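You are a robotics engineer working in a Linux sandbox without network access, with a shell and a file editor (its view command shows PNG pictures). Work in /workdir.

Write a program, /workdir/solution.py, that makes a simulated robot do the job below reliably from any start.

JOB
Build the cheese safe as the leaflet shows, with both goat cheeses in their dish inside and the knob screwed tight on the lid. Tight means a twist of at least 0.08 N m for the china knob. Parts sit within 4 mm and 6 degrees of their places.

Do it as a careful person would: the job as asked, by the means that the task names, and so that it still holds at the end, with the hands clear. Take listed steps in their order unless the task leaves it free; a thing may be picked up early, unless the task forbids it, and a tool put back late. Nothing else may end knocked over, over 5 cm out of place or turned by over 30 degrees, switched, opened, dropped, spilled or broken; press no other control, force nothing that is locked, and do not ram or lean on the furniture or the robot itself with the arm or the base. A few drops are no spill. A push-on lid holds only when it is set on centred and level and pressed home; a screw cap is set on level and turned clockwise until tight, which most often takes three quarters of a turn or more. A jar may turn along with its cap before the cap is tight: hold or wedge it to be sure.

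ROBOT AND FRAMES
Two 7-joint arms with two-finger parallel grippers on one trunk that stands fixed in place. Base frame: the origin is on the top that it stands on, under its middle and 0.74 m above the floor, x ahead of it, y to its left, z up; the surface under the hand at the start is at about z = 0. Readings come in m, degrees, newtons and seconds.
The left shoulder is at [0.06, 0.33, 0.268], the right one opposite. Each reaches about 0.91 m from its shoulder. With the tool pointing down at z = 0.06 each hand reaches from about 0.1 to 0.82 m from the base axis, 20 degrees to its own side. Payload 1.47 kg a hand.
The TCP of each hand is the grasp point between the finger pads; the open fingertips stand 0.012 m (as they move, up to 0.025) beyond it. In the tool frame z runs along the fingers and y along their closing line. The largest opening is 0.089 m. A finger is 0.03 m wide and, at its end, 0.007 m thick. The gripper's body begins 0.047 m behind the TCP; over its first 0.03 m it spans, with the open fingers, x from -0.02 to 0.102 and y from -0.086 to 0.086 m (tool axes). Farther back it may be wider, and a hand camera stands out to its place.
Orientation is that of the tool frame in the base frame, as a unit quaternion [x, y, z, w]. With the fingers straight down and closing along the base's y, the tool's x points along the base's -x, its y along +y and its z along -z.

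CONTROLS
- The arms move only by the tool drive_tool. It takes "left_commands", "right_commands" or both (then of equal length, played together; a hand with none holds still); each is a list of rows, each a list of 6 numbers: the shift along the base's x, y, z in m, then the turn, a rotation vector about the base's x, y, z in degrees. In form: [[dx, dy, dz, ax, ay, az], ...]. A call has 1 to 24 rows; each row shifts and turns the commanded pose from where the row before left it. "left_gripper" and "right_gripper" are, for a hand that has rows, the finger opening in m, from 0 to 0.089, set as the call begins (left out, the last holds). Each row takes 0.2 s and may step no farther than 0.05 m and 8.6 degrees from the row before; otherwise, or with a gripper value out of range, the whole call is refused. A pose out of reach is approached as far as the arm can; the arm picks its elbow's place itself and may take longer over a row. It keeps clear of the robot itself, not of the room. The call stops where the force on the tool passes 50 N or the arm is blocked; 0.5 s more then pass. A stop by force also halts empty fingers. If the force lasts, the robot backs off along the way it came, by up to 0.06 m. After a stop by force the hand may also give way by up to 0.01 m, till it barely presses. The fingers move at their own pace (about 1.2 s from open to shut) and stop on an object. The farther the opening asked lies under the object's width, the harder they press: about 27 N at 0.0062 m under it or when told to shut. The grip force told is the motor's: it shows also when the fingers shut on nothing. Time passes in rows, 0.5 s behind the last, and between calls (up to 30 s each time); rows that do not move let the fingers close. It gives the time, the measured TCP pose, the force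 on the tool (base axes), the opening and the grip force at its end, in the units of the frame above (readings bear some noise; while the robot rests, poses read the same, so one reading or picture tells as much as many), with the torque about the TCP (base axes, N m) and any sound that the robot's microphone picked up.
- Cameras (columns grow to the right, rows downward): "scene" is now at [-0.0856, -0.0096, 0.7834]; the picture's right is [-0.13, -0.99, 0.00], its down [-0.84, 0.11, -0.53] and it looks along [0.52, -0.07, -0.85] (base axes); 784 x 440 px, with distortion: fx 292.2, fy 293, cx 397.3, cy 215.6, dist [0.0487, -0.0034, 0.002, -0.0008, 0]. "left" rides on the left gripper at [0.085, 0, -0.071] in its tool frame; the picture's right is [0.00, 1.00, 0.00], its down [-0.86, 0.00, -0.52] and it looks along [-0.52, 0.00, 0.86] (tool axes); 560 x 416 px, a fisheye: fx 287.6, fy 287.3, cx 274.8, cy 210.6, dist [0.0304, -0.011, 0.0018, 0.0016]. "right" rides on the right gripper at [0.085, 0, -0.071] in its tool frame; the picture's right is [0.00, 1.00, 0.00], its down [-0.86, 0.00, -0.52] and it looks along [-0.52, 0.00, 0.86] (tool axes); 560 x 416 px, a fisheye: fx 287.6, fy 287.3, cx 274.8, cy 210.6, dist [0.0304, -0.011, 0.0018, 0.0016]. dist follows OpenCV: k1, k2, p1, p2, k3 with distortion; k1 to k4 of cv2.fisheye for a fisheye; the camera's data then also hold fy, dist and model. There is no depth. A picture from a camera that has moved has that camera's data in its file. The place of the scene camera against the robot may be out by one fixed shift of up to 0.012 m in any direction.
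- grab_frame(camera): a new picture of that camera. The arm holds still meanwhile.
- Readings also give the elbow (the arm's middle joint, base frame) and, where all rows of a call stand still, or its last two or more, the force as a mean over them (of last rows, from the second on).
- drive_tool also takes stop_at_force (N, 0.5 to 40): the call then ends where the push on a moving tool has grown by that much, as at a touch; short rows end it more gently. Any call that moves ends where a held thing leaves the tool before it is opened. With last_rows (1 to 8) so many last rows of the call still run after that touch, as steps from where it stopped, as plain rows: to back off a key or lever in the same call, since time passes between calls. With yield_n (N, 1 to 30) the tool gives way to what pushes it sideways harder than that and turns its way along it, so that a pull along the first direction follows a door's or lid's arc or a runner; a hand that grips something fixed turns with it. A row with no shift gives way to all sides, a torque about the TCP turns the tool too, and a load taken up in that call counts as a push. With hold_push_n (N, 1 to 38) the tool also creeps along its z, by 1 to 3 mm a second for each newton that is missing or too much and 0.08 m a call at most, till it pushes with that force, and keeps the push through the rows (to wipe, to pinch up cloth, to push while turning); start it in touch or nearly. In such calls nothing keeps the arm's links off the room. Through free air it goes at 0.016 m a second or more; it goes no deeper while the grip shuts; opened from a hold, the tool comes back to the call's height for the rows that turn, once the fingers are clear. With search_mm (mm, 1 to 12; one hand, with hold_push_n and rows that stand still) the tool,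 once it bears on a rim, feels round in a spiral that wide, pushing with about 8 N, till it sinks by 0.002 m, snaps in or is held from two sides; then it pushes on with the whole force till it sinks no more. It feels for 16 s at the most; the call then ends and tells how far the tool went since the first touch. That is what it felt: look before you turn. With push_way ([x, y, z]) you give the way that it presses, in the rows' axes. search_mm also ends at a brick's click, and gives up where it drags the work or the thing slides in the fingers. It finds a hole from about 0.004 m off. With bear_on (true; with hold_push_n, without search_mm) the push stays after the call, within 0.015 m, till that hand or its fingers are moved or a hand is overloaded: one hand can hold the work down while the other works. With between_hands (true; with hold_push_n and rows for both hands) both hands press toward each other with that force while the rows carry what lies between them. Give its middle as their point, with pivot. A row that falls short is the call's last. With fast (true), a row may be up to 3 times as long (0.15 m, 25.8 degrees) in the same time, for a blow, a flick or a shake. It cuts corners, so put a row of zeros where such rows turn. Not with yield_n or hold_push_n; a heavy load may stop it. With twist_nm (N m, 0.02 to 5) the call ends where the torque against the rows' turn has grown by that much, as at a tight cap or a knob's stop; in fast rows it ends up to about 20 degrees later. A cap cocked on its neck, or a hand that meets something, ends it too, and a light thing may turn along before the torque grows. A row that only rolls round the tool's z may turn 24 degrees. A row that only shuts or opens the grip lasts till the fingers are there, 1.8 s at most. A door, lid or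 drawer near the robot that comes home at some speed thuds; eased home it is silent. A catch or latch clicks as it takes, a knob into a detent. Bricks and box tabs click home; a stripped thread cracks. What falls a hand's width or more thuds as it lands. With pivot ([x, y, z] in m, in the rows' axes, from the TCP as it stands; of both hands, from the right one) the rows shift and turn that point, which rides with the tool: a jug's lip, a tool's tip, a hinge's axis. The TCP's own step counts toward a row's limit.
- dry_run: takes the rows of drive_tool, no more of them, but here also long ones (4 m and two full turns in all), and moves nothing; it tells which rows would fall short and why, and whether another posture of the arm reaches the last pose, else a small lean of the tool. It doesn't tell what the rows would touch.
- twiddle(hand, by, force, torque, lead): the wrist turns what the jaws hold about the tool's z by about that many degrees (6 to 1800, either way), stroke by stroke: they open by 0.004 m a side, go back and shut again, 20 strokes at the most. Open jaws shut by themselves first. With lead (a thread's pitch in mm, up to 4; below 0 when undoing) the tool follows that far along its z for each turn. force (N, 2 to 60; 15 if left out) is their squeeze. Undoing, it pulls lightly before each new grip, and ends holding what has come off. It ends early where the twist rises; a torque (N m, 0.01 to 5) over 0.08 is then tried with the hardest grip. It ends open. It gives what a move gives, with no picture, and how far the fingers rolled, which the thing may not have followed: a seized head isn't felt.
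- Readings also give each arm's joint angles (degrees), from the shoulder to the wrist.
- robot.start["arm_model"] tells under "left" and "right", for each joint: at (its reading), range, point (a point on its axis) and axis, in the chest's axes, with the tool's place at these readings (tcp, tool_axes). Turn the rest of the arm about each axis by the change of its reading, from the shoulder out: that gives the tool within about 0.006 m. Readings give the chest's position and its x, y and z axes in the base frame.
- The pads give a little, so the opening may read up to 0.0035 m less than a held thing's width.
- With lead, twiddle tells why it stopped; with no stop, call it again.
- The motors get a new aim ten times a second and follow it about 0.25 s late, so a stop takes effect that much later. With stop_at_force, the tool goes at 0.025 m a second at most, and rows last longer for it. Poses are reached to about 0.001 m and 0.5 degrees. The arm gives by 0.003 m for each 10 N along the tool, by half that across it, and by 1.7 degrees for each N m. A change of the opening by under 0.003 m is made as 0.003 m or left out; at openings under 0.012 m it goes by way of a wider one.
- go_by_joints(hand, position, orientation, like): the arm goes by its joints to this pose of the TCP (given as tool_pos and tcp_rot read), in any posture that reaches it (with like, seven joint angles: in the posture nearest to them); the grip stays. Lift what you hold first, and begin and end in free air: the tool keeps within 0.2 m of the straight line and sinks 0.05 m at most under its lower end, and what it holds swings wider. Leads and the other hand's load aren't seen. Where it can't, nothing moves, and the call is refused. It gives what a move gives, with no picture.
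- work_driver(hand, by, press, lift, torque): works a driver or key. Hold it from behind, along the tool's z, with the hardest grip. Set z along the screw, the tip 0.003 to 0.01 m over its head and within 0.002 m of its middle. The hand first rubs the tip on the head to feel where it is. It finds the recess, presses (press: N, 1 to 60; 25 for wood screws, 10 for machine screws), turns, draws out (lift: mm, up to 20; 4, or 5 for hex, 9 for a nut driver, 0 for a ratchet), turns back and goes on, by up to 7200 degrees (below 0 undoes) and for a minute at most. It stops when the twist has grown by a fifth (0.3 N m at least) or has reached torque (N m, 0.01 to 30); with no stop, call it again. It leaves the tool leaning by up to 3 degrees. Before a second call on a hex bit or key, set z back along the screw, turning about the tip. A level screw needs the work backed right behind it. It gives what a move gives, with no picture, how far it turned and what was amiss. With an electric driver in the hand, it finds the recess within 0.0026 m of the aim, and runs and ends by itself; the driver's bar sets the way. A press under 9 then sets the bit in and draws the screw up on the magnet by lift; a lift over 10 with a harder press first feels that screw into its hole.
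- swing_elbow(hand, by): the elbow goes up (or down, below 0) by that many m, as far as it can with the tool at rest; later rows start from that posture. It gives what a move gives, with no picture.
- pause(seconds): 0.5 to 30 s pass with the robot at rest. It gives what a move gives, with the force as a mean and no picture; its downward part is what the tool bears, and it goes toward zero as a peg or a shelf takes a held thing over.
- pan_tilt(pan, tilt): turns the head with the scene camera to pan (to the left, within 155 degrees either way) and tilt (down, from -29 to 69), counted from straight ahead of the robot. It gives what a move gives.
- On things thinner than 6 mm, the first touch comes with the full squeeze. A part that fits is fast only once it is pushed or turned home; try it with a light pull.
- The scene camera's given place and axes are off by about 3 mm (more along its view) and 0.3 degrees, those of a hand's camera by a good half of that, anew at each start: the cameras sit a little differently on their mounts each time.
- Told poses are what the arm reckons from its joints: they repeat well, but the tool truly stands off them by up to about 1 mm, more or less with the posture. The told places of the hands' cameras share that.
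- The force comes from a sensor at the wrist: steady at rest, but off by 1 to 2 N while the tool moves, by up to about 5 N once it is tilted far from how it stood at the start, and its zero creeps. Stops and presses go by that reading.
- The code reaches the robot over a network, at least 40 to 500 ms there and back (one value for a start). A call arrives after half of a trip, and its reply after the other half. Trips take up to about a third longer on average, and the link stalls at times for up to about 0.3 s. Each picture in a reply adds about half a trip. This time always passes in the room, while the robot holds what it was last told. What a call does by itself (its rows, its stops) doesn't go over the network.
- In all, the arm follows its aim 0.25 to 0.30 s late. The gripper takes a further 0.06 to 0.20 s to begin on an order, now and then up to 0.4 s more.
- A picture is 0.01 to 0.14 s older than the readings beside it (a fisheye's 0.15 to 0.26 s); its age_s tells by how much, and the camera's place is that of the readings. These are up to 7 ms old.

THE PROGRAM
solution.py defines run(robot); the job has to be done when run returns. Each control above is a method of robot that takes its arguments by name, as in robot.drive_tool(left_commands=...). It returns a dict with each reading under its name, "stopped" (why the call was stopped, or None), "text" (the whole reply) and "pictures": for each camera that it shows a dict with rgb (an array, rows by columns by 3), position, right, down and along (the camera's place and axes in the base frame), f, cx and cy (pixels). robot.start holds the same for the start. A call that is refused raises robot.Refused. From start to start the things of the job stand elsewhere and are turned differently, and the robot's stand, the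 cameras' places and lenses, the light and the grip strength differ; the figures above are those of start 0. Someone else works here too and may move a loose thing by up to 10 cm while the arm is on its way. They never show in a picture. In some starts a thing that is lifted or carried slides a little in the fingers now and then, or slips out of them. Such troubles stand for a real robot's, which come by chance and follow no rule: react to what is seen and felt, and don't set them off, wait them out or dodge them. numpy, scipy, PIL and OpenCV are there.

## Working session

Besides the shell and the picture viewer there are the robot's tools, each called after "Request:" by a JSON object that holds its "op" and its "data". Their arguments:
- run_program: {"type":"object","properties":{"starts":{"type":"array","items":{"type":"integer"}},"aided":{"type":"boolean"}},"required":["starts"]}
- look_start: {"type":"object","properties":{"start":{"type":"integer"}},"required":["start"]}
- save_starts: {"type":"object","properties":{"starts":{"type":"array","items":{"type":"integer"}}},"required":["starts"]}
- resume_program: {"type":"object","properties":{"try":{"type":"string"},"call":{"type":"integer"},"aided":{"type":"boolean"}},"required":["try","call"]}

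Start 0 reads:
time: 0.0
left_tool_pos: [0.4555, 0.0868, 0.2764]
left_tcp_rot: [0.001, 1.0, 0.001, 0.0]
left_force: [0.0, 0.0, 0.0]
left_moment: [0.0, 0.0, 0.0]
left_grip_width: 0.0888
left_grasp_force: 0.0
left_joint angles: [28.5, -2.6, 3.0, 111.8, 0.1, 70.9, -148.5]
left_elbow: [0.093, 0.3091, 0.5629]
right_tool_pos: [0.3408, -0.3134, 0.344]
right_tcp_rot: [0.001, 1.0, 0.0, 0.0]
right_force: [0.0, 0.0, 0.0]
right_moment: [0.0, 0.0, 0.0]
right_grip_width: 0.0888
right_grasp_force: 0.1
right_joint angles: [65.7, -54.1, -35.6, 129.0, -28.5, 98.2, -141.5]
right_elbow: [0.0001, -0.5359, 0.4739]
chest position: [-0.0002, -0.0002, 0.2679]
chest axes: [[1.0, -0.0004, 0.0], [0.0004, 1.0, 0.0], [0.0, 0.0, 1.0]]
head pan, tilt: [-7.4, 58.2]
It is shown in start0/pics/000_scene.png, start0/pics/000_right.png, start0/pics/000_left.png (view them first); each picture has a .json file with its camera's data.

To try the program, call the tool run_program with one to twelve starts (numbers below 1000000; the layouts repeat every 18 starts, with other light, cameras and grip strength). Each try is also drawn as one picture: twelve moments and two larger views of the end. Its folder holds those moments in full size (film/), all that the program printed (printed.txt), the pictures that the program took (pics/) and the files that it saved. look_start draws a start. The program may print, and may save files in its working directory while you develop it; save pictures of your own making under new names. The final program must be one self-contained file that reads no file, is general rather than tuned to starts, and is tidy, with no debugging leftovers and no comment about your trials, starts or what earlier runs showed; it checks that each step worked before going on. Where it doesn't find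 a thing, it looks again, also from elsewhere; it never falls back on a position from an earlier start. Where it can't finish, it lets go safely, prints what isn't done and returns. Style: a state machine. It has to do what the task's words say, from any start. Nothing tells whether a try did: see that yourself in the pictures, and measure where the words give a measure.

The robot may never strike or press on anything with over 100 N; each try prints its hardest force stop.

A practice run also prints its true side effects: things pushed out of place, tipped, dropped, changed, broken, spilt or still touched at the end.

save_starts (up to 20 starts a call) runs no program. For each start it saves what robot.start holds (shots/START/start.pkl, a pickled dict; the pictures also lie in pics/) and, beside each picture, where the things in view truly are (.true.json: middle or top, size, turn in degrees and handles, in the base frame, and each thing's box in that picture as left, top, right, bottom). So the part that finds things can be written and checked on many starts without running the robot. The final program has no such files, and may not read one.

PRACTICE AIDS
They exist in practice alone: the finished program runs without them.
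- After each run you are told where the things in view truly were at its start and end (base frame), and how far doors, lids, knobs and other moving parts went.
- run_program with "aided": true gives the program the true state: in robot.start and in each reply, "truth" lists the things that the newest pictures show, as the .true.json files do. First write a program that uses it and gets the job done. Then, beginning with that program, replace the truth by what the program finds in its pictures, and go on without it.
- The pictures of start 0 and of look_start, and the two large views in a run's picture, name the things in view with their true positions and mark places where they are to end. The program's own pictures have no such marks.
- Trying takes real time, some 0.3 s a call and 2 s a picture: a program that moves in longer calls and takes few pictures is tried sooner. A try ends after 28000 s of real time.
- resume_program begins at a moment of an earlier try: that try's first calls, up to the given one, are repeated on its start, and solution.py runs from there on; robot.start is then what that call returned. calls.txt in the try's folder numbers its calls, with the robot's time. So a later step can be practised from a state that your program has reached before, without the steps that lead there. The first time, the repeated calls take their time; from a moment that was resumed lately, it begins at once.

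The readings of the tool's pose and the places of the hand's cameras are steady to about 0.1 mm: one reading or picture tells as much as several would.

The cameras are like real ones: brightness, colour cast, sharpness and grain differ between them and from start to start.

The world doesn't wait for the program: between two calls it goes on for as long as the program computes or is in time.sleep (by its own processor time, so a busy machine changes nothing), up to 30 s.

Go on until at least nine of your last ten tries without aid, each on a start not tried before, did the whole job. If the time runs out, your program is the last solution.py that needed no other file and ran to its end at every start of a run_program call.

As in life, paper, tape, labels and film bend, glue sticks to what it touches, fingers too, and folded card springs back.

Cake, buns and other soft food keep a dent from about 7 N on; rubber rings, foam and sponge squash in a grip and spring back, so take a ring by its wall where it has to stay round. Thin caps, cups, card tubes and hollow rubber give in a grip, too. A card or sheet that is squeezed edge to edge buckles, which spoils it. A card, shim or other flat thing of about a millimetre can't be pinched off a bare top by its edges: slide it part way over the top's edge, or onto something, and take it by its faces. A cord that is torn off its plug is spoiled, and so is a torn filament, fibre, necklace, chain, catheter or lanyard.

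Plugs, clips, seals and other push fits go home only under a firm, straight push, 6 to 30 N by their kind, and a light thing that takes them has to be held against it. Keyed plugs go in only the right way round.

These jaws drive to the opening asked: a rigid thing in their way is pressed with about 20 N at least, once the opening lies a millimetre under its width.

```bash
cd /workdir; ls -laR . | head -50; cat start0/pics/*.json; nproc; free -g; python3 -c "import cv2, scipy, numpy; print(cv2.__version__, scipy.__version__, numpy.__version__)"; pip list 2>/dev/null | head -50
```

```text
.:
total 16
drwxr-xr-x  4 agent agent 4096 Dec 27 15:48 .
drwxr-xr-x 22 root  root  4096 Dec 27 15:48 ..
drwxr-xr-x  2 agent agent 4096 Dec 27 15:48 pics
drwxr-xr-x  3 agent agent 4096 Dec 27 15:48 start0

./pics:
total 8
drwxr-xr-x 2 agent agent 4096 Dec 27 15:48 .
drwxr-xr-x 4 agent agent 4096 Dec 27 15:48 ..

./start0:
total 12
drwxr-xr-x 3 agent agent 4096 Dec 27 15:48 .
drwxr-xr-x 4 agent agent 4096 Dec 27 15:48 ..
drwxr-xr-x 2 agent agent 4096 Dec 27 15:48 pics

./start0/pics:
total 1312
drwxr-xr-x 2 agent agent   4096 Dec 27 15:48 .
drwxr-xr-x 3 agent agent   4096 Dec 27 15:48 ..
-rw-r--r-- 1 agent agent    267 Jan  1  1970 000_left.json
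-rw-r--r-- 1 agent agent 356722 Jan  1  1970 000_left.png
-rw-r--r-- 1 agent agent    270 Jan  1  1970 000_right.json
-rw-r--r-- 1 agent agent 386064 Jan  1  1970 000_right.png
-rw-r--r-- 1 agent agent    279 Jan  1  1970 000_scene.json
-rw-r--r-- 1 agent agent 571908 Jan  1  1970 000_scene.png
{"position": [0.3699, 0.087, 0.3468], "right": [-0.0005, 1.0, -0.0003], "down": [0.8561, 0.0005, 0.5167], "along": [0.5167, 0.0, -0.8561], "f": 287.6, "cx": 274.8, "cy": 210.6, "fy": 287.3, "dist": [0.0304, -0.011, 0.0018, 0.0016], "model": "fisheye", "age_s": 0.216}{"position": [0.2561, -0.3136, 0.4142], "right": [0.0008, 1.0, -0.0017], "down": [0.8554, 0.0002, 0.518], "along": [0.518, -0.0019, -0.8554], "f": 287.6, "cx": 274.8, "cy": 210.6, "fy": 287.3, "dist": [0.0304, -0.011, 0.0018, 0.0016], "model": "fisheye", "age_s": 0.238}{"position": [-0.0856, -0.0096, 0.7834], "right": [-0.1288, -0.9917, 0.0], "down": [-0.8432, 0.1095, -0.5263], "along": [0.5219, -0.0678, -0.8503], "f": 292.2, "cx": 397.3, "cy": 215.6, "fy": 293.0, "dist": [0.0487, -0.0034, 0.002, -0.0008, 0], "model": "radial", "age_s": 0.093}2
               total        used        free      shared  buff/cache   available
Mem:               3           0           3           0           0           3
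Swap:              0           0           0
4.12.0 1.16.1 2.3.5
```

View /workdir/start0/pics/000_scene.png

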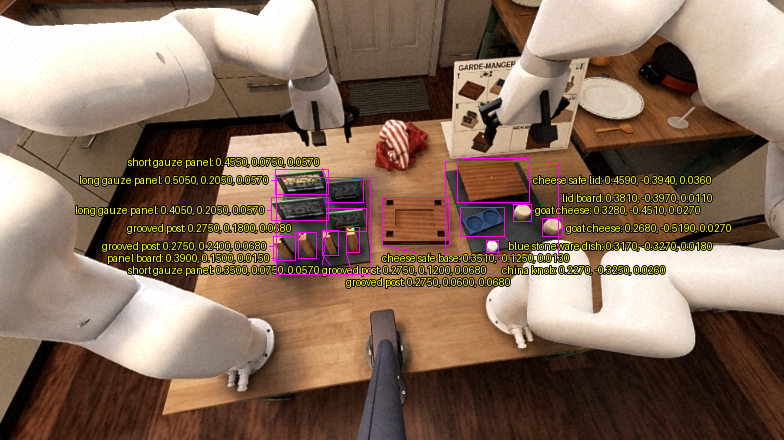

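View /workdir/start0/pics/000_right.png

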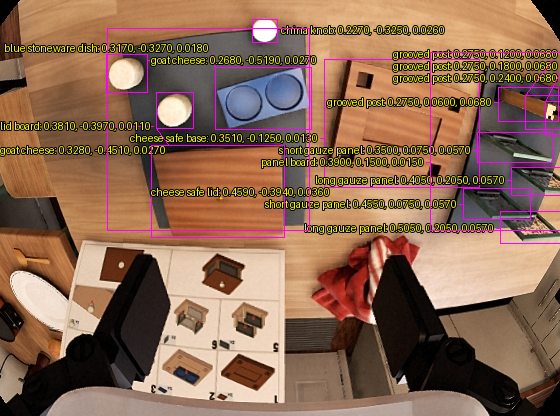

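View /workdir/start0/pics/000_left.png

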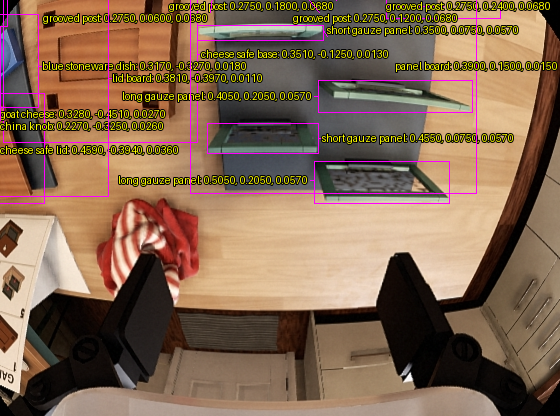

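Request:
{"op": "save_starts", "data": {"starts": [0,1,2,3,4,5,6,7,8,9,10,11,12,13,14,15,16,17]}}

```text
shots/0: start.pkl, pics/000_scene.true.json, pics/000_right.true.json, pics/000_left.true.json
shots/1: start.pkl, pics/000_scene.true.json, pics/000_right.true.json, pics/000_left.true.json
shots/2: start.pkl, pics/000_scene.true.json, pics/000_right.true.json, pics/000_left.true.json
shots/3: start.pkl, pics/000_scene.true.json, pics/000_right.true.json, pics/000_left.true.json
shots/4: start.pkl, pics/000_scene.true.json, pics/000_right.true.json, pics/000_left.true.json
shots/5: start.pkl, pics/000_scene.true.json, pics/000_right.true.json, pics/000_left.true.json
shots/6: start.pkl, pics/000_scene.true.json, pics/000_right.true.json, pics/000_left.true.json
shots/7: start.pkl, pics/000_scene.true.json, pics/000_right.true.json, pics/000_left.true.json
shots/8: start.pkl, pics/000_scene.true.json, pics/000_right.true.json, pics/000_left.true.json
shots/9: start.pkl, pics/000_scene.true.json, pics/000_right.true.json, pics/000_left.true.json
shots/10: start.pkl, pics/000_scene.true.json, pics/000_right.true.json, pics/000_left.true.json
shots/11: start.pkl, pics/000_scene.true.json, pics/000_right.true.json, pics/000_left.true.json
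shots/12: start.pkl, pics/000_scene.true.json, pics/000_right.true.json, pics/000_left.true.json
shots/13: start.pkl, pics/000_scene.true.json, pics/000_right.true.json, pics/000_left.true.json
shots/14: start.pkl, pics/000_scene.true.json, pics/000_right.true.json, pics/000_left.true.json
shots/15: start.pkl, pics/000_scene.true.json, pics/000_right.true.json, pics/000_left.true.json
shots/16: start.pkl, pics/000_scene.true.json, pics/000_right.true.json, pics/000_left.true.json
shots/17: start.pkl, pics/000_scene.true.json, pics/000_right.true.json, pics/000_left.true.json
```

```bash
cd /workdir; ls -la shots/0 shots/0/pics; cat shots/0/pics/000_scene.true.json; python3 -c "
import pickle
s=pickle.load(open('shots/0/start.pkl','rb'))
for k,v in s.items():
    if k=='pictures':
        for c,p in v.items(): print(c,{a:(b.shape if hasattr(b,'shape') and a=='rgb' else b) for a,b in p.items()})
    else: print(k,':',v)
"
```

```text
shots/0:
total 2396
drwxr-xr-x  3 agent agent    4096 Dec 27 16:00 .
drwxr-xr-x 20 agent agent    4096 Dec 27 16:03 ..
drwxr-xr-x  2 agent agent    4096 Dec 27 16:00 pics
-rw-r--r--  1 agent agent 2437667 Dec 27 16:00 start.pkl

shots/0/pics:
total 1300
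drwxr-xr-x 2 agent agent   4096 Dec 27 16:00 .
drwxr-xr-x 3 agent agent   4096 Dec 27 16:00 ..
-rw-r--r-- 1 agent agent    267 Jan  1  1970 000_left.json
-rw-r--r-- 1 agent agent 341681 Jan  1  1970 000_left.png
-rw-r--r-- 1 agent agent   2751 Jan  1  1970 000_left.true.json
-rw-r--r-- 1 agent agent    270 Jan  1  1970 000_right.json
-rw-r--r-- 1 agent agent 370784 Jan  1  1970 000_right.png
-rw-r--r-- 1 agent agent   2784 Jan  1  1970 000_right.true.json
-rw-r--r-- 1 agent agent    279 Jan  1  1970 000_scene.json
-rw-r--r-- 1 agent agent 580348 Jan  1  1970 000_scene.png
-rw-r--r-- 1 agent agent   2795 Jan  1  1970 000_scene.true.json
{"time_s": 0.0, "things": [{"name": "cheese safe base", "centre": [0.351, -0.125, 0.013], "size": [0.196, 0.156, 0.026], "yaw": -97.0, "tilt": 0, "foot_top_z": [0.0, 0.026], "box": [382, 197, 449, 245]}, {"name": "grooved post", "centre": [0.275, 0.24, 0.068], "size": [0.02, 0.02, 0.115], "yaw": -90.0, "tilt": 0, "foot_top_z": [0.01, 0.125], "box": [273, 236, 295, 260]}, {"name": "grooved post", "centre": [0.275, 0.18, 0.068], "size": [0.02, 0.02, 0.115], "yaw": 0.0, "tilt": 0, "foot_top_z": [0.01, 0.125], "box": [298, 232, 316, 258]}, {"name": "grooved post", "centre": [0.275, 0.12, 0.068], "size": [0.02, 0.02, 0.115], "yaw": -90.0, "tilt": 0, "foot_top_z": [0.01, 0.125], "box": [322, 230, 338, 255]}, {"name": "grooved post", "centre": [0.275, 0.06, 0.068], "size": [0.02, 0.02, 0.115], "yaw": 0.0, "tilt": 0, "foot_top_z": [0.01, 0.125], "box": [346, 227, 359, 252]}, {"name": "long gauze panel", "centre": [0.505, 0.205, 0.057], "size": [0.138, 0.006, 0.095], "yaw": -90.0, "tilt": 0, "foot_top_z": [0.01, 0.105], "box": [275, 169, 328, 194]}, {"name": "long gauze panel", "centre": [0.405, 0.205, 0.057], "size": [0.138, 0.006, 0.095], "yaw":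 -90.0, "tilt": 0, "foot_top_z": [0.01, 0.105], "box": [271, 197, 328, 220]}, {"name": "short gauze panel", "centre": [0.455, 0.075, 0.057], "size": [0.098, 0.006, 0.095], "yaw": -90.0, "tilt": 0, "foot_top_z": [0.01, 0.105], "box": [326, 179, 363, 202]}, {"name": "short gauze panel", "centre": [0.35, 0.075, 0.057], "size": [0.098, 0.006, 0.095], "yaw": -90.0, "tilt": 0, "foot_top_z": [0.01, 0.105], "box": [326, 208, 366, 231]}, {"name": "blue stoneware dish", "centre": [0.317, -0.327, 0.018], "size": [0.116, 0.056, 0.016], "yaw": -75.0, "tilt": 0, "foot_top_z": [0.01, 0.026], "box": [460, 207, 504, 236]}, {"name": "goat cheese", "centre": [0.328, -0.451, 0.027], "size": [0.044, 0.044, 0.034], "yaw": -88.0, "tilt": 0, "foot_top_z": [0.01, 0.044], "box": [513, 204, 531, 221]}, {"name": "goat cheese", "centre": [0.268, -0.519, 0.027], "size": [0.044, 0.044, 0.034], "yaw": -15.0, "tilt": 0, "foot_top_z": [0.01, 0.044], "box": [542, 218, 562, 236]}, {"name": "cheese safe lid", "centre": [0.459, -0.394, 0.036], "size": [0.188, 0.148, 0.028], "yaw": -88.0, "tilt": 0, "foot_top_z": [0.022, 0.05], "box": [457, 158, 529, 202]}, {"name": "china knob", "centre": [0.227, -0.325, 0.026], "size": [0.03, 0.03, 0.031], "yaw": 65.0, "tilt": 0, "foot_top_z": [0.01, 0.041], "box": [486, 240, 498, 252]}, {"name": "panel board", "centre": [0.39, 0.15, 0.015], "size": [0.26, 0.31, 0.03], "yaw": -90.0, "tilt": 0, "foot_top_z": [0.0, 0.03], "box": [276, 177, 370, 274]}, {"name": "lid board", "centre": [0.381, -0.397, 0.011], "size": [0.26, 0.31, 0.022], "yaw": -88.0, "tilt": 0, "foot_top_z": [0.0, 0.022], "box": [445, 161, 558, 255]}]}stopped : None
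text : time: 0.0
left_tool_pos: [0.4555, 0.0868, 0.2764]
left_tcp_rot: [0.001, 1.0, 0.001, 0.0]
left_force: [0.0, 0.0, 0.0]
left_moment: [0.0, 0.0, 0.0]
left_grip_width: 0.0888
left_grasp_force: 0.0
left_joint angles: [28.5, -2.6, 3.0, 111.8, 0.1, 70.9, -148.5]
left_elbow: [0.093, 0.3091, 0.5629]
right_tool_pos: [0.3408, -0.3134, 0.344]
right_tcp_rot: [0.001, 1.0, 0.0, 0.0]
right_force: [0.0, 0.0, 0.0]
right_moment: [0.0, 0.0, 0.0]
right_grip_width: 0.0888
right_grasp_force: 0.1
right_joint angles: [65.7, -54.1, -35.6, 129.0, -28.5, 98.2, -141.5]
right_elbow: [0.0001, -0.5359, 0.4739]
chest position: [-0.0002, -0.0002, 0.2679]
chest axes: [[1.0, -0.0004, 0.0], [0.0004, 1.0, 0.0], [0.0, 0.0, 1.0]]
head pan, tilt: [-7.4, 58.2]
time : 0.0
left_tool_pos : [0.4555, 0.0868, 0.2764]
left_tcp_rot : [0.001, 1.0, 0.001, 0.0]
left_force : [0.0, 0.0, 0.0]
left_moment : [0.0, 0.0, 0.0]
left_grip_width : 0.0888
left_grasp_force : 0.0
left_joint angles : [28.5, -2.6, 3.0, 111.8, 0.1, 70.9, -148.5]
left_elbow : [0.093, 0.3091, 0.5629]
right_tool_pos : [0.3408, -0.3134, 0.344]
right_tcp_rot : [0.001, 1.0, 0.0, 0.0]
right_force : [0.0, 0.0, 0.0]
right_moment : [0.0, 0.0, 0.0]
right_grip_width : 0.0888
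right_grasp_force : 0.1
right_joint angles : [65.7, -54.1, -35.6, 129.0, -28.5, 98.2, -141.5]
right_elbow : [0.0001, -0.5359, 0.4739]
chest position : [-0.0002, -0.0002, 0.2679]
chest axes : [[1.0, -0.0004, 0.0], [0.0004, 1.0, 0.0], [0.0, 0.0, 1.0]]
head pan, tilt : [-7.4, 58.2]
scene {'position': array([-0.0856, -0.0096,  0.7834]), 'right': array([-0.1288, -0.9917,  0.    ]), 'down': array([-0.8432,  0.1095, -0.5263]), 'along': array([ 0.5219, -0.0678, -0.8503]), 'f': 292.2, 'cx': 397.3, 'cy': 215.6, 'fy': 293.0, 'dist': array([ 0.0487, -0.0034,  0.002 , -0.0008,  0.    ]), 'model': 'radial', 'age_s': 0.093, 'rgb': (440, 784, 3)}
right {'position': array([ 0.2561, -0.3136,  0.4142]), 'right': array([ 8.0e-04,  1.0e+00, -1.7e-03]), 'down': array([8.554e-01, 2.000e-04, 5.180e-01]), 'along': array([ 0.518 , -0.0019, -0.8554]), 'f': 287.6, 'cx': 274.8, 'cy': 210.6, 'fy': 287.3, 'dist': array([ 0.0304, -0.011 ,  0.0018,  0.0016]), 'model': 'fisheye', 'age_s': 0.238, 'rgb': (416, 560, 3)}
left {'position': array([0.3699, 0.087 , 0.3468]), 'right': array([-5.e-04,  1.e+00, -3.e-04]), 'down': array([8.561e-01, 5.000e-04, 5.167e-01]), 'along': array([ 0.5167,  0.    , -0.8561]), 'f': 287.6, 'cx': 274.8, 'cy': 210.6, 'fy': 287.3, 'dist': array([ 0.0304, -0.011 ,  0.0018,  0.0016]), 'model': 'fisheye', 'age_s': 0.216, 'rgb': (416, 560, 3)}
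arm_model : {'left': {'at': [28.52, -2.55, 3.03, 111.76, 0.12, 70.86, -148.54], 'range': [[-175.0, 175.0], [-116.0, 118.0], [-175.0, 175.0], [-3.0, 181.0], [-175.0, 175.0], [-95.0, 178.0], [-175.0, 175.0]], 'point': [[0.06, 0.33, 0.0], [0.06, 0.33, 0.0], [0.0485, 0.3362, 0.2927], [0.0932, 0.3088, 0.2951], [0.3907, 0.1264, 0.2556], [0.3907, 0.1264, 0.2556], [0.4554, 0.0867, 0.1585]], 'axis': [[0.0, 0.0, -1.0], [0.4774, 0.8787, 0.0], [0.0392, -0.0213, -0.999], [0.5231, 0.8523, 0.0024], [-0.8052, 0.4933, 0.329], [0.5225, 0.8526, 0.0004], [0.0008, -0.001, 1.0]], 'slides': [False, False, False, False, False, False, False], 'tcp': [0.4553, 0.0869, 0.0087], 'tool_axes': [[-1.0, 0.0007, 0.0008], [0.0007, 1.0, 0.001], [-0.0008, 0.001, -1.0]]}, 'right': {'at': [65.65, -54.09, -35.62, 128.98, -28.53, 98.21, -141.48], 'range': [[-175.0, 175.0], [-116.0, 118.0], [-175.0, 175.0], [-3.0, 181.0], [-175.0, 175.0], [-95.0, 178.0], [-175.0, 175.0]], 'point': [[0.06, -0.33, 0.0], [0.06, -0.33, 0.0], [-0.0378, -0.5462, 0.1719], [0.0003, -0.536, 0.2064], [0.2812, -0.3603, 0.3229], [0.2812, -0.3603, 0.3229], [0.3408, -0.3131, 0.2259]], 'axis': [[0.0, 0.0, 1.0], [-0.9111, 0.4123, 0.0], [-0.3339, -0.7379, 0.5865], [-0.5999, 0.6463, 0.4717], [0.7753, 0.6152, 0.143], [-0.6215, 0.7834, -0.0012], [0.0009, -0.0008, -1.0]], 'slides': [False, False, False, False, False, False, False], 'tcp': [0.341, -0.3133, 0.0761], 'tool_axes': [[-1.0, 0.0017, -0.0009], [0.0017, 1.0, -0.0008], [0.0009, -0.0008, -1.0]]}}
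```

```bash
cd /workdir; mkdir -p tmp; python3 -c "
import cv2, numpy as np
for g in range(3):
    ims=[cv2.imread(f'shots/{i}/pics/000_scene.png') for i in range(6*g,6*g+6)]
    m=np.vstack([np.hstack(ims[2*r:2*r+2]) for r in range(3)])
    cv2.imwrite(f'tmp/m{g}.png',m)
"
```

```text
(no output)
```

View /workdir/tmp/m0.png

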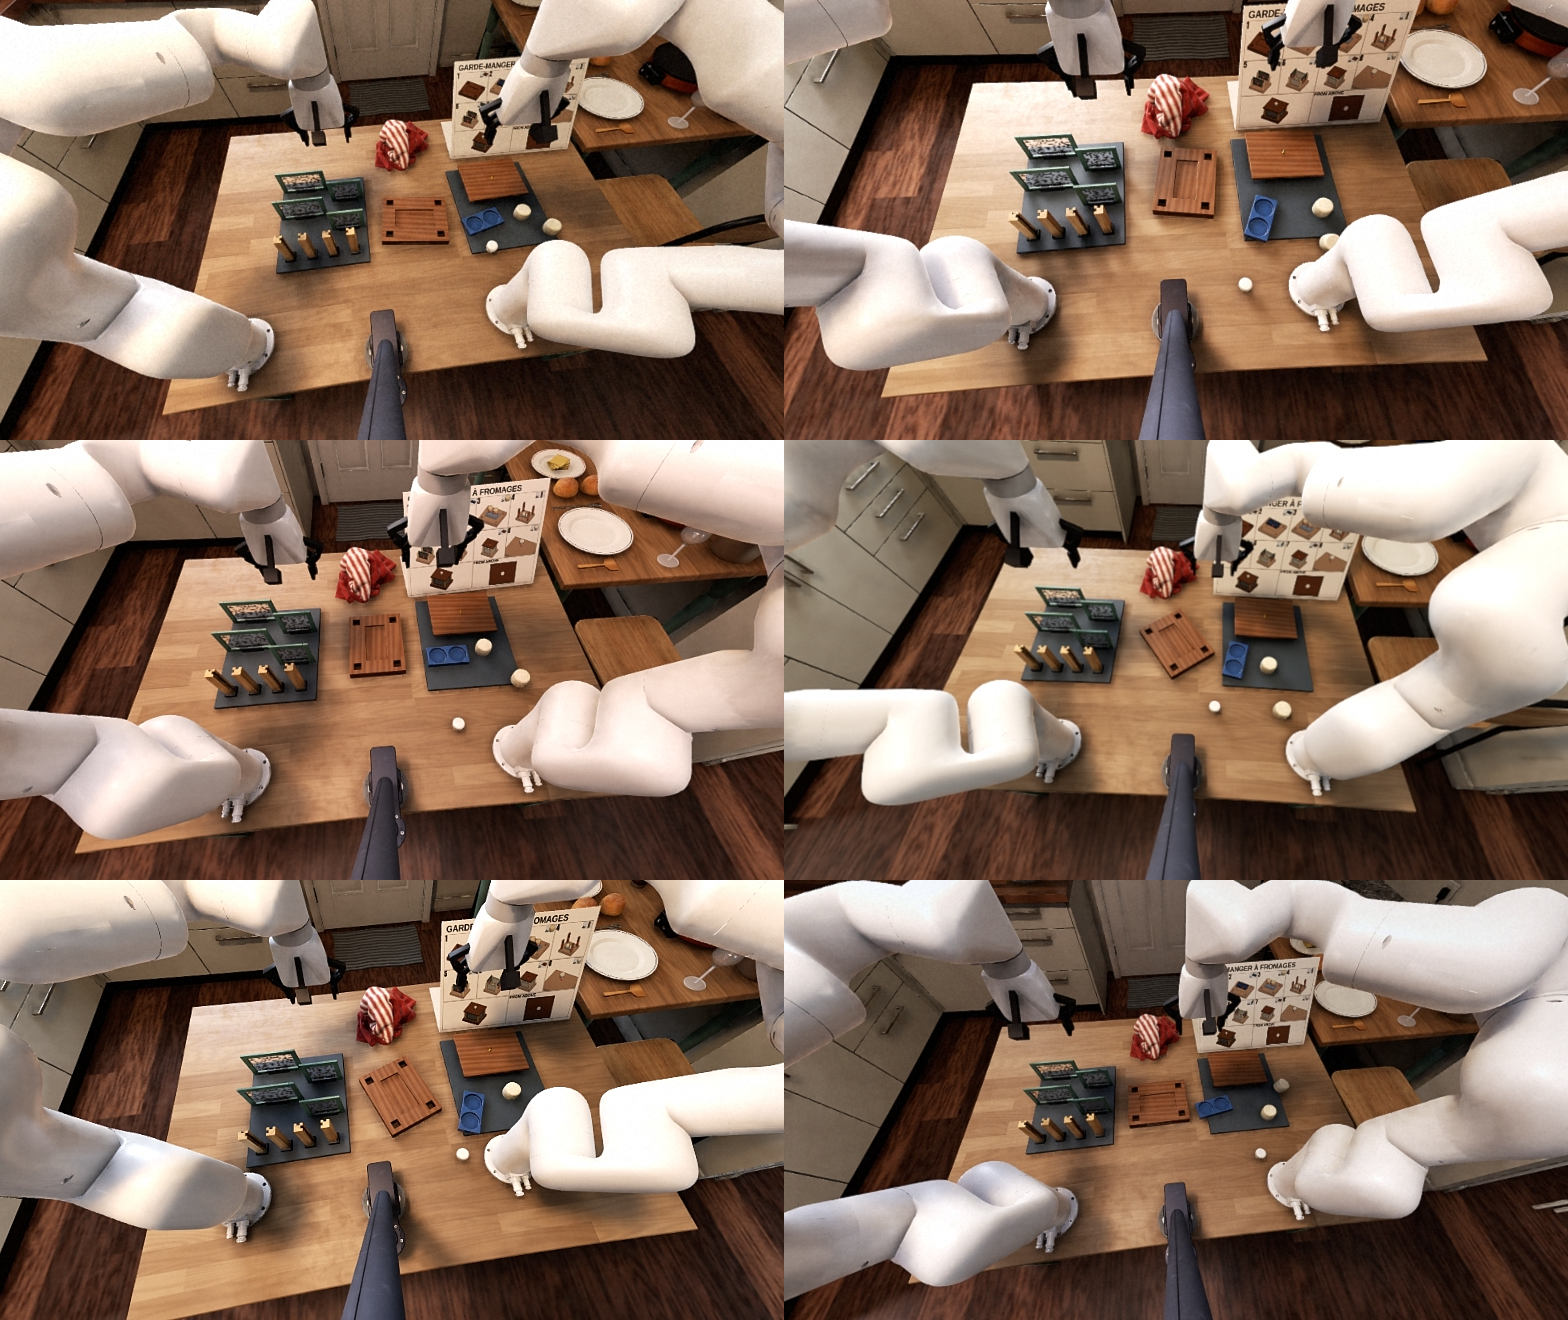

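```bash
cd /workdir; python3 -c "
import json,pickle
for i in range(18):
    t=json.load(open(f'shots/{i}/pics/000_scene.true.json'))['things']
    s=pickle.load(open(f'shots/{i}/start.pkl','rb'))
    print(i,s['left_tool_pos'],s['right_tool_pos'],s['head pan, tilt'],s['chest position'])
    short={'cheese safe base':'base','grooved post':'post','long gauze panel':'LP','short gauze panel':'SP','blue stoneware dish':'dish','goat cheese':'ch','cheese safe lid':'lid','china knob':'knob','panel board':'PB','lid board':'LB'}
    print('   ',' '.join('%s(%d,%d,%d)'%(short.get(x['name'],x['name']),x['centre'][0]*1000,x['centre'][1]*1000,x['yaw']) for x in t))
"
```

```text
0 [0.4555, 0.0868, 0.2764] [0.3408, -0.3134, 0.344] [-7.4, 58.2] [-0.0002, -0.0002, 0.2679]
    base(351,-125,-97) post(275,240,-90) post(275,180,0) post(275,120,-90) post(275,60,0) LP(505,205,-90) LP(405,205,-90) SP(455,75,-90) SP(350,75,-90) dish(317,-327,-75) ch(328,-451,-88) ch(268,-519,-15) lid(459,-394,-88) knob(227,-325,65) PB(390,150,-90) LB(381,-397,-88)
1 [0.3752, 0.1109, 0.3299] [0.4365, -0.2626, 0.3176] [-2.9, 64.6] [0.0, 0.0001, 0.268]
    base(359,-45,-8) post(225,335,-88) post(227,275,2) post(229,215,-88) post(231,155,2) LP(456,308,-88) LP(356,305,-88) SP(410,177,-88) SP(305,173,-88) dish(239,-226,-23) ch(256,-382,-73) ch(164,-382,-14) lid(418,-310,-90) knob(74,-163,126) LB(340,-310,-90) cheese safe leaflet(627,-409,-89)
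2 [0.4286, 0.1748, 0.2746] [0.3711, -0.1245, 0.349] [-5.3, 60.0] [0.0001, -0.0, 0.2679]Traceback (most recent call last):
  File "<string>", line 8, in <module>
    print('   ',' '.join('%s(%d,%d,%d)'%(short.get(x['name'],x['name']),x['centre'][0]*1000,x['centre'][1]*1000,x['yaw']) for x in t))
                ~~~~~~~~^^^^^^^^^^^^^^^^^^^^^^^^^^^^^^^^^^^^^^^^^^^^^^^^^^^^^^^^^^^^^^^^^^^^^^^^^^^^^^^^^^^^^^^^^^^^^^^^^^^^^^^^^^^^^
  File "<string>", line 8, in <genexpr>
    print('   ',' '.join('%s(%d,%d,%d)'%(short.get(x['name'],x['name']),x['centre'][0]*1000,x['centre'][1]*1000,x['yaw']) for x in t))
                                                                                                                ~^^^^^^^
KeyError: 'yaw'
```

```bash
cd /workdir; python3 -c "
import json,pickle
for i in range(18):
    t=json.load(open(f'shots/{i}/pics/000_scene.true.json'))['things']
    s=pickle.load(open(f'shots/{i}/start.pkl','rb'))
    print(i,s['left_tool_pos'],s['right_tool_pos'],s['head pan, tilt'])
    short={'cheese safe base':'base','grooved post':'post','long gauze panel':'LP','short gauze panel':'SP','blue stoneware dish':'dish','goat cheese':'ch','cheese safe lid':'lid','china knob':'knob','panel board':'PB','lid board':'LB','cheese safe leaflet':'leaf'}
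    print('   ',' '.join('%s(%d,%d,%s)'%(short.get(x['name'],x['name']),x['centre'][0]*1000,x['centre'][1]*1000,x.get('yaw')) for x in t))
t=json.load(open(f'shots/1/pics/000_scene.true.json'))['things']
print(t[-1])
"
```

```text
0 [0.4555, 0.0868, 0.2764] [0.3408, -0.3134, 0.344] [-7.4, 58.2]
    base(351,-125,-97.0) post(275,240,-90.0) post(275,180,0.0) post(275,120,-90.0) post(275,60,0.0) LP(505,205,-90.0) LP(405,205,-90.0) SP(455,75,-90.0) SP(350,75,-90.0) dish(317,-327,-75.0) ch(328,-451,-88.0) ch(268,-519,-15.0) lid(459,-394,-88.0) knob(227,-325,65.0) PB(390,150,-90.0) LB(381,-397,-88.0)
1 [0.3752, 0.1109, 0.3299] [0.4365, -0.2626, 0.3176] [-2.9, 64.6]
    base(359,-45,-8.0) post(225,335,-88.0) post(227,275,2.0) post(229,215,-88.0) post(231,155,2.0) LP(456,308,-88.0) LP(356,305,-88.0) SP(410,177,-88.0) SP(305,173,-88.0) dish(239,-226,-23.0) ch(256,-382,-73.0) ch(164,-382,-14.0) lid(418,-310,-90.0) knob(74,-163,126.0) LB(340,-310,-90.0) leaf(627,-409,-89.0)
2 [0.4286, 0.1748, 0.2746] [0.3711, -0.1245, 0.349] [-5.3, 60.0]
    base(391,2,0.0) post(275,390,-90.0) post(275,330,0.0) post(275,270,-90.0) post(275,210,0.0) LP(505,355,-90.0) LP(405,355,-90.0) SP(455,225,-90.0) SP(350,225,-90.0) dish(332,-198,-90.0) ch(346,-303,127.0) ch(242,-380,88.0) lid(468,-260,-90.0) knob(133,-191,114.0) PB(390,300,-90.0) small red t-shirt(661,29,None)
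3 [0.3635, 0.2862, 0.3519] [0.4587, -0.0603, 0.2483] [2.8, 61.0]
    base(379,34,35.0) post(275,440,-90.0) post(275,380,0.0) post(275,320,-90.0) post(275,260,0.0) LP(505,405,-90.0) LP(405,405,-90.0) SP(455,275,-90.0) SP(350,275,-90.0) dish(321,-147,-14.0) ch(302,-242,63.0) ch(171,-267,36.0) lid(470,-244,-92.0) knob(171,-83,-132.0) LB(392,-242,-92.0) small red t-shirt(661,79,None)
4 [0.4522, 0.0991, 0.2445] [0.3745, -0.2723, 0.3053] [-8.5, 63.7]
    base(278,-79,-158.0) post(175,290,-90.0) post(175,230,0.0) post(175,170,-90.0) post(175,110,0.0) LP(405,255,-90.0) LP(305,255,-90.0) SP(355,125,-90.0) SP(250,125,-90.0) dish(194,-263,158.0) ch(236,-386,46.0) ch(98,-437,81.0) lid(368,-360,-90.0) knob(83,-210,2.0) small red t-shirt(561,-71,None) PB(290,200,-90.0)
5 [0.3859, 0.2556, 0.3504] [0.3798, -0.0961, 0.3334] [-6.4, 58.5]
    base(363,30,-89.0) post(273,397,-90.0) post(274,337,0.0) post(274,277,-90.0) post(274,217,0.0) LP(503,363,-90.0) LP(403,362,-90.0) SP(454,232,-90.0) SP(349,232,-90.0) dish(325,-154,101.0) ch(380,-402,63.0) ch(281,-327,-12.0) lid(468,-260,-90.0) knob(150,-265,177.0) PB(389,307,-90.0) LB(390,-260,-90.0)
6 [0.4568, 0.0742, 0.2478] [0.4279, -0.2393, 0.2775] [-15.8, 60.6]
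    base(246,-68,-85.0) post(227,290,-90.0) post(228,230,0.0) post(228,170,-90.0) post(228,110,0.0) LP(457,256,-90.0) LP(357,256,-90.0) SP(408,126,-90.0) SP(303,126,-90.0) dish(299,-299,-88.0) ch(306,-481,-60.0) ch(151,-457,-69.0) lid(436,-357,-88.0) knob(209,-273,-126.0) PB(343,201,-90.0) small red t-shirt(611,-71,None)
7 [0.4329, 0.1638, 0.2933] [0.3395, -0.1955, 0.3537] [0.2, 64.1]
    base(242,-24,146.0) post(225,340,-90.0) post(225,280,0.0) post(225,220,-90.0) post(225,160,0.0) LP(455,305,-90.0) LP(355,305,-90.0) SP(405,175,-90.0) SP(300,175,-90.0) dish(273,-244,-88.0) ch(289,-393,30.0) ch(156,-408,-36.0) lid(411,-302,-88.0) knob(96,-234,25.0) PB(340,250,-90.0) LB(333,-304,-88.0)
8 [0.3428, 0.1894, 0.353] [0.3751, -0.1152, 0.3415] [-6.8, 58.4]
    base(309,20,80.0) post(275,390,-90.0) post(275,330,0.0) post(275,270,-90.0) post(275,210,0.0) LP(505,355,-90.0) LP(405,355,-90.0) SP(455,225,-90.0) SP(350,225,-90.0) dish(294,-193,-113.0) ch(346,-403,-121.0) ch(179,-333,63.0) lid(472,-254,-87.0) knob(164,-195,-157.0) LB(394,-258,-87.0) PB(390,300,-90.0)
9 [0.4605, 0.0436, 0.3495] [0.3807, -0.263, 0.3226] [-8.0, 64.7]
    base(255,-81,57.0) post(175,290,-90.0) post(175,230,0.0) post(175,170,-90.0) post(175,110,0.0) LP(405,255,-90.0) LP(305,255,-90.0) SP(355,125,-90.0) SP(250,125,-90.0) dish(232,-298,-90.0) ch(235,-412,-90.0) ch(168,-455,-90.0) lid(368,-360,-90.0) knob(65,-212,-157.0) LB(290,-360,-90.0) small red t-shirt(561,-71,None)
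10 [0.4545, 0.083, 0.263] [0.4006, -0.2319, 0.303] [0.9, 58.5]
    base(449,-95,103.0) post(275,290,-90.0) post(275,230,0.0) post(275,170,-90.0) post(275,110,0.0) LP(505,255,-90.0) LP(405,255,-90.0) SP(455,125,-90.0) SP(350,125,-90.0) dish(323,-299,-89.0) ch(328,-413,-89.0) ch(270,-396,-90.0) lid(460,-360,-89.0) knob(247,-182,-22.0) PB(390,200,-90.0) LB(382,-361,-89.0)
11 [0.3439, 0.1869, 0.35] [0.4292, -0.1728, 0.2756] [-5.5, 58.3]
    base(398,7,175.0) post(275,390,-90.0) post(275,330,0.0) post(275,270,-90.0) post(275,210,0.0) LP(505,355,-90.0) LP(405,355,-90.0) SP(455,225,-90.0) SP(350,225,-90.0) dish(285,-134,177.0) ch(358,-313,179.0) ch(239,-345,39.0) lid(468,-260,-90.0) knob(177,-212,-6.0) LB(390,-260,-90.0) leaf(673,-363,-93.0)
12 [0.4224, 0.1882, 0.279] [0.3557, -0.1637, 0.343] [-0.6, 63.3]
    base(318,-18,-162.0) post(227,331,-88.0) post(230,271,2.0) post(232,211,-88.0) post(235,151,2.0) LP(458,306,-88.0) LP(359,302,-88.0) SP(414,174,-88.0) SP(309,170,-88.0) dish(255,-297,-10.0) ch(301,-468,6.0) ch(175,-413,111.0) lid(417,-300,-89.0) knob(72,-220,53.0) PB(346,246,-88.0) LB(339,-301,-89.0)
13 [0.4092, 0.2161, 0.3157] [0.3482, -0.1795, 0.3544] [-7.3, 58.9]
    base(360,17,-179.0) post(275,340,-90.0) post(275,280,0.0) post(275,220,-90.0) post(275,160,0.0) LP(505,305,-90.0) LP(405,305,-90.0) SP(455,175,-90.0) SP(350,175,-90.0) dish(292,-263,102.0) ch(348,-399,-169.0) ch(218,-423,-7.0) lid(468,-310,-90.0) knob(194,-166,95.0) PB(390,250,-90.0) LB(390,-310,-90.0)
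14 [0.4033, 0.2271, 0.3197] [0.3763, -0.1075, 0.3107] [10.0, 63.6]
    base(286,14,-25.0) post(225,390,-90.0) post(225,330,0.0) post(225,270,-90.0) post(225,210,0.0) LP(455,355,-90.0) LP(355,355,-90.0) SP(405,225,-90.0) SP(300,225,-90.0) dish(281,-199,-90.0) ch(301,-370,28.0) ch(191,-341,-79.0) lid(417,-260,-90.0) knob(101,-113,49.0) PB(340,300,-90.0) LB(339,-260,-90.0)
15 [0.3544, 0.1659, 0.3276] [0.3474, -0.1805, 0.3425] [-2.8, 63.9]
    base(348,-34,-175.0) post(222,337,-87.0) post(225,277,3.0) post(229,217,-87.0) post(232,157,3.0) LP(453,316,-87.0) LP(353,310,-87.0) SP(411,183,-87.0) SP(306,177,-87.0) dish(273,-250,-84.0) ch(304,-406,-164.0) ch(225,-412,-84.0) lid(415,-298,-84.0) knob(95,-247,25.0) PB(342,254,-87.0) LB(337,-305,-84.0)
16 [0.3819, 0.0868, 0.3371] [0.3399, -0.1944, 0.3408] [-16.9, 61.0]
    base(318,-66,-91.0) post(228,291,-89.0) post(230,231,1.0) post(231,171,-89.0) post(232,111,1.0) LP(459,261,-89.0) LP(359,259,-89.0) SP(412,130,-89.0) SP(307,128,-89.0) dish(294,-292,-90.0) ch(297,-406,-90.0) ch(200,-467,85.0) lid(430,-355,-90.0) knob(121,-218,-101.0) PB(345,204,-89.0) LB(352,-354,-90.0)
17 [0.448, 0.1154, 0.2448] [0.4031, -0.2277, 0.3016] [-4.3, 60.1]
    base(375,-84,-106.0) post(275,290,-90.0) post(275,230,0.0) post(275,170,-90.0) post(275,110,0.0) LP(505,255,-90.0) LP(405,255,-90.0) SP(455,125,-90.0) SP(350,125,-90.0) dish(350,-296,88.0) ch(352,-473,95.0) ch(190,-450,-60.0) lid(468,-360,-90.0) knob(199,-306,177.0) PB(390,200,-90.0) LB(390,-360,-90.0)
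{'name': 'cheese safe leaflet', 'centre': [0.627, -0.409, 0.133], 'size': [0.42, 0.193, 0.265], 'yaw': -89.0, 'tilt': 0, 'foot_top_z': [0.0, 0.265], 'box': [443, -5, 637, 131]}
```

Request:
{"op": "look_start", "data": {"start": 1}}

```text
time: 0.0
left_tool_pos: [0.3752, 0.1109, 0.3299]
left_tcp_rot: [0.0, 1.0, -0.001, -0.001]
left_force: [0.0, 0.0, 0.0]
left_moment: [0.0, 0.0, 0.0]
left_grip_width: 0.0887
left_grasp_force: 0.1
left_joint angles: [60.7, -20.2, -21.6, 118.8, -7.2, 80.1, -138.4]
left_elbow: [0.0499, 0.3881, 0.5598]
right_tool_pos: [0.4365, -0.2626, 0.3176]
right_tcp_rot: [0.0, 1.0, 0.0, 0.0]
right_force: [0.0, 0.0, 0.0]
right_moment: [0.0, 0.0, 0.0]
right_grip_width: 0.0887
right_grasp_force: 0.1
right_joint angles: [90.4, -45.7, -55.5, 118.5, -36.2, 91.3, -136.1]
right_elbow: [0.104, -0.519, 0.4939]
chest position: [0.0, 0.0001, 0.268]
chest axes: [[1.0, -0.0004, 0.0], [0.0004, 1.0, 0.0], [0.0, 0.0, 1.0]]
head pan, tilt: [-2.9, 64.6]
pictures: runs/002_start1/pics/000_scene.png, runs/002_start1/pics/000_right.png, runs/002_start1/pics/000_left.png
```

```bash
cd /workdir; mkdir -p dev; cat > dev/lib0.py <<'EOF'
import numpy as np, cv2, time, pickle
from scipy.spatial.transform import Rotation as Rot

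DOWN = np.diag([-1.0, 1.0, -1.0])
def rz(d): return Rot.from_euler('z', d, degrees=True).as_matrix()
def ry(d): return Rot.from_euler('y', d, degrees=True).as_matrix()
def rx(d): return Rot.from_euler('x', d, degrees=True).as_matrix()
CAM = np.array([0.085, 0, -0.071]); ALONG = np.array([-0.517, 0, 0.856])

class Bot:
    def __init__(s, robot):
        s.r = robot; s.last = robot.start; s.n = 0
    def pose(s, h):
        return np.array(s.last[h + '_tool_pos']), Rot.from_quat(s.last[h + '_tcp_rot']).as_matrix()
    def rows(s, p0, R0, p1, R1, step=0.04, ang=8.0):
        d = np.array(p1) - p0; rv = Rot.from_matrix(R1 @ R0.T).as_rotvec(degrees=True)
        n = max(1, int(np.ceil(max(np.linalg.norm(d) / step, np.linalg.norm(rv) / ang))))
        return [list(d / n) + list(rv / n)] * n
    def go(s, h, p, R=None, grip=None, step=0.04, ang=8.0, **kw):
        p0, R0 = s.pose(h)
        if R is None: R = R0
        rows = s.rows(p0, R0, p, R, step, ang)
        while rows:
            a = {h + '_commands': [[float(x) for x in r] for r in rows[:24]]}
            if grip is not None: a[h + '_gripper'] = grip
            s.last = s.r.drive_tool(**a, **kw); rows = rows[24:]
            if s.last['stopped']: print('stopped', s.last['stopped']); break
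        q, Rq = s.pose(h)
        print(h, 'at', q.round(4), 'err', ((q - p) * 1000).round(1), Rot.from_matrix(Rq @ R.T).as_rotvec(degrees=True).round(2), 'F', s.last[h + '_force'], 'w', s.last[h+'_grip_width'], 'J', s.last[h + '_joint angles'], 't', s.last['time'])
        return s.last
    def view(s, h, target, dist, R):
        a = R @ ALONG
        return s.go(h, np.array(target) - a * dist - R @ CAM, R)
    def snap(s, cam):
        r = s.r.grab_frame(camera=cam)
        return r
EOF
cat dev/lib0.py > solution.py; cat >> solution.py <<'EOF'
def run(robot):
    b = Bot(robot)
    print(robot.start.get('truth'))
    # leaflet, start 1
    R = ry(-30) @ DOWN
    r = b.view('right', [0.60, -0.409, 0.133], 0.32, R); print(r['text'], r.keys(), r['pictures'].keys())
    r = b.snap('right'); print(r['text'], r.keys())
    for y in (-0.30, -0.41, -0.52):
        for z, x in ((0.19, 0.60), (0.11, 0.57)):
            b.view('right', [x, y, z], 0.21, R); b.snap('right')
    b.go('right', [0.3, -0.45, 0.35], DOWN)
    b.go('left', [0.3, 0.45, 0.35], DOWN)
    r = robot.pan_tilt(pan=-25, tilt=45); print(r['text'])
    b.snap('scene')
EOF
```

```text
(no output)
```

Request:
{"op": "run_program", "data": {"starts": [1], "aided": true}}

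```text
start 1: the program ran to its end; ended at 20 s after 18 calls; force stops 0; side effects: none; picture: runs/003_start1/film.png
truly, at the start (base frame, m): cheese safe base middle [0.359, -0.045, 0.013], turned -8.0 degrees; grooved post middle [0.225, 0.335, 0.068], turned -88.0 degrees; grooved post middle [0.227, 0.275, 0.068], turned 2.0 degrees; grooved post middle [0.229, 0.215, 0.068], turned -88.0 degrees; grooved post middle [0.231, 0.155, 0.068], turned 2.0 degrees; long gauze panel middle [0.456, 0.308, 0.057], turned -88.0 degrees; long gauze panel middle [0.356, 0.305, 0.057], turned -88.0 degrees; short gauze panel middle [0.41, 0.177, 0.057], turned -88.0 degrees; short gauze panel middle [0.305, 0.173, 0.057], turned -88.0 degrees; blue stoneware dish middle [0.239, -0.226, 0.018], turned -23.0 degrees; goat cheese middle [0.256, -0.382, 0.027], turned -73.0 degrees; goat cheese middle [0.164, -0.382, 0.021], turned -14.0 degrees; cheese safe lid middle [0.418, -0.31, 0.036], turned -90.0 degrees; china knob middle [0.074, -0.163, 0.016], turned 126.0 degrees; lid board middle [0.34, -0.31, 0.011], turned -90.0 degrees; cheese safe leaflet middle [0.627, -0.409, 0.133], turned -89.0 degrees
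truly, at the end (base frame, m): cheese safe base middle [0.359, -0.045, 0.013], turned -8.0 degrees; grooved post middle [0.225, 0.335, 0.068], turned -88.0 degrees; grooved post middle [0.227, 0.275, 0.068], turned 2.0 degrees; grooved post middle [0.229, 0.215, 0.068], turned -88.0 degrees; grooved post middle [0.231, 0.155, 0.068], turned 2.0 degrees; long gauze panel middle [0.456, 0.308, 0.057], turned -88.0 degrees; long gauze panel middle [0.356, 0.305, 0.057], turned -88.0 degrees; short gauze panel middle [0.41, 0.177, 0.057], turned -88.0 degrees; short gauze panel middle [0.305, 0.173, 0.057], turned -88.0 degrees; blue stoneware dish middle [0.239, -0.226, 0.018], turned -23.0 degrees; goat cheese middle [0.256, -0.382, 0.027], turned -73.0 degrees; goat cheese middle [0.164, -0.382, 0.021], turned -14.0 degrees; cheese safe lid middle [0.418, -0.31, 0.036], turned -90.0 degrees; china knob middle [0.074, -0.163, 0.016], turned 126.0 degrees; lid board middle [0.34, -0.31, 0.011], turned -90.0 degrees; panel board middle [0.343, 0.249, 0.015], turned -88.0 degrees
eft_tool_pos', 'left_tcp_rot', 'left_force', 'left_moment', 'left_grip_width', 'left_grasp_force', 'left_joint angles', 'left_elbow', 'right_tool_pos', 'right_tcp_rot', 'right_force', 'right_moment', 'right_grip_width', 'right_grasp_force', 'right_joint angles', 'right_elbow', "right joints allow a turn about the tool's z of", 'chest position', 'chest axes', 'head pan, tilt', 'truth', 'pictures']) dict_keys([])
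taken dict_keys(['stopped', 'text', 'taken', 'truth', 'pictures'])
right at [ 0.5255 -0.3006  0.2727] err [ 0.3 -0.6  0.3] [-0.19  0.2  -0.17] F [0.1, -0.3, 0.3] w 0.0887 J [84.2, -58.4, -61.2, 135.7, -71.9, 65.3, -127.5] t 3.6
right at [ 0.4951 -0.2995  0.1927] err [-0.1  0.5  0.3] [ 0.28 -0.16 -0.16] F [-0.1, -0.3, 0.3] w 0.0887 J [79.4, -60.6, -68.4, 147.8, -83.1, 57.7, -120.3] t 5.4
right at [ 0.5249 -0.4099  0.2721] err [-0.3  0.1 -0.3] [-0.06  0.34  0.22] F [0.0, -0.3, 0.4] w 0.0887 J [73.1, -66.2, -63.3, 134.4, -72.2, 66.1, -143.3] t 7.4
right at [ 0.4951 -0.4103  0.1921] err [-0.1 -0.3 -0.3] [ 0.19 -0.13  0.17] F [0.2, 0.0, 0.4] w 0.0887 J [66.5, -70.0, -71.7, 146.2, -83.1, 58.9, -139.3] t 9.1
right at [ 0.5252 -0.5191  0.2726] err [-0.   0.9  0.2] [-0.3  -0.02 -0.2 ] F [0.0, 0.0, 0.3] w 0.0887 J [67.1, -70.7, -67.3, 127.6, -71.9, 66.9, -158.1] t 11.1
right at [ 0.4957 -0.5198  0.1925] err [0.5 0.2 0.1] [ 0.2  -0.13 -0.3 ] F [0.1, -0.1, 0.2] w 0.0887 J [60.0, -75.4, -75.7, 138.3, -81.1, 60.3, -156.6] t 12.9
right at [ 0.2991 -0.45    0.3498] err [-0.9  0.  -0.2] [-0.23 -0.11  0.11] F [0.5, -0.4, 0.3] w 0.0887 J [49.8, -64.9, -36.8, 128.2, -35.0, 107.9, -160.0] t 15.5
left at [0.2988 0.4507 0.3494] err [-1.2  0.7 -0.6] [-0.34  0.   -0.11] F [0.0, -0.1, 0.0] w 0.0887 J [47.2, -63.2, -36.7, 128.3, -33.5, 106.3, -162.2] t 18.2
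time: 19.7
left_tool_pos: [0.299, 0.4502, 0.3496]
left_tcp_rot: [0.001, 1.0, -0.002, 0.0]
left_force: [0.0, 0.0, -0.1]
left_moment: [0.0, 0.01, 0.0]
left_grip_width: 0.0887
left_grasp_force: 0.2
left_joint angles: [47.2, -63.1, -36.7, 128.3, -33.5, 106.3, -162.1]
left_elbow: [-0.0821, 0.529, 0.4379]
right_tool_pos: [0.2995, -0.4504, 0.35]
right_tcp_rot: [-0.001, 1.0, -0.001, -0.001]
right_force: [0.3, 0.0, 0.1]
right_moment: [0.0, 0.04, 0.0]
right_grip_width: 0.0887
right_grasp_force: 0.1
right_joint angles: [50.0, -64.7, -37.0, 127.9, -34.9, 108.0, -160.1]
right_elbow: [-0.075, -0.539, 0.431]
chest position: [0.0, 0.0001, 0.268]
chest axes: [[1.0, 0.0, 0.0], [0.0, 1.0, 0.0], [0.0, 0.0, 1.0]]
head pan, tilt: [-24.9, 45.0]
```

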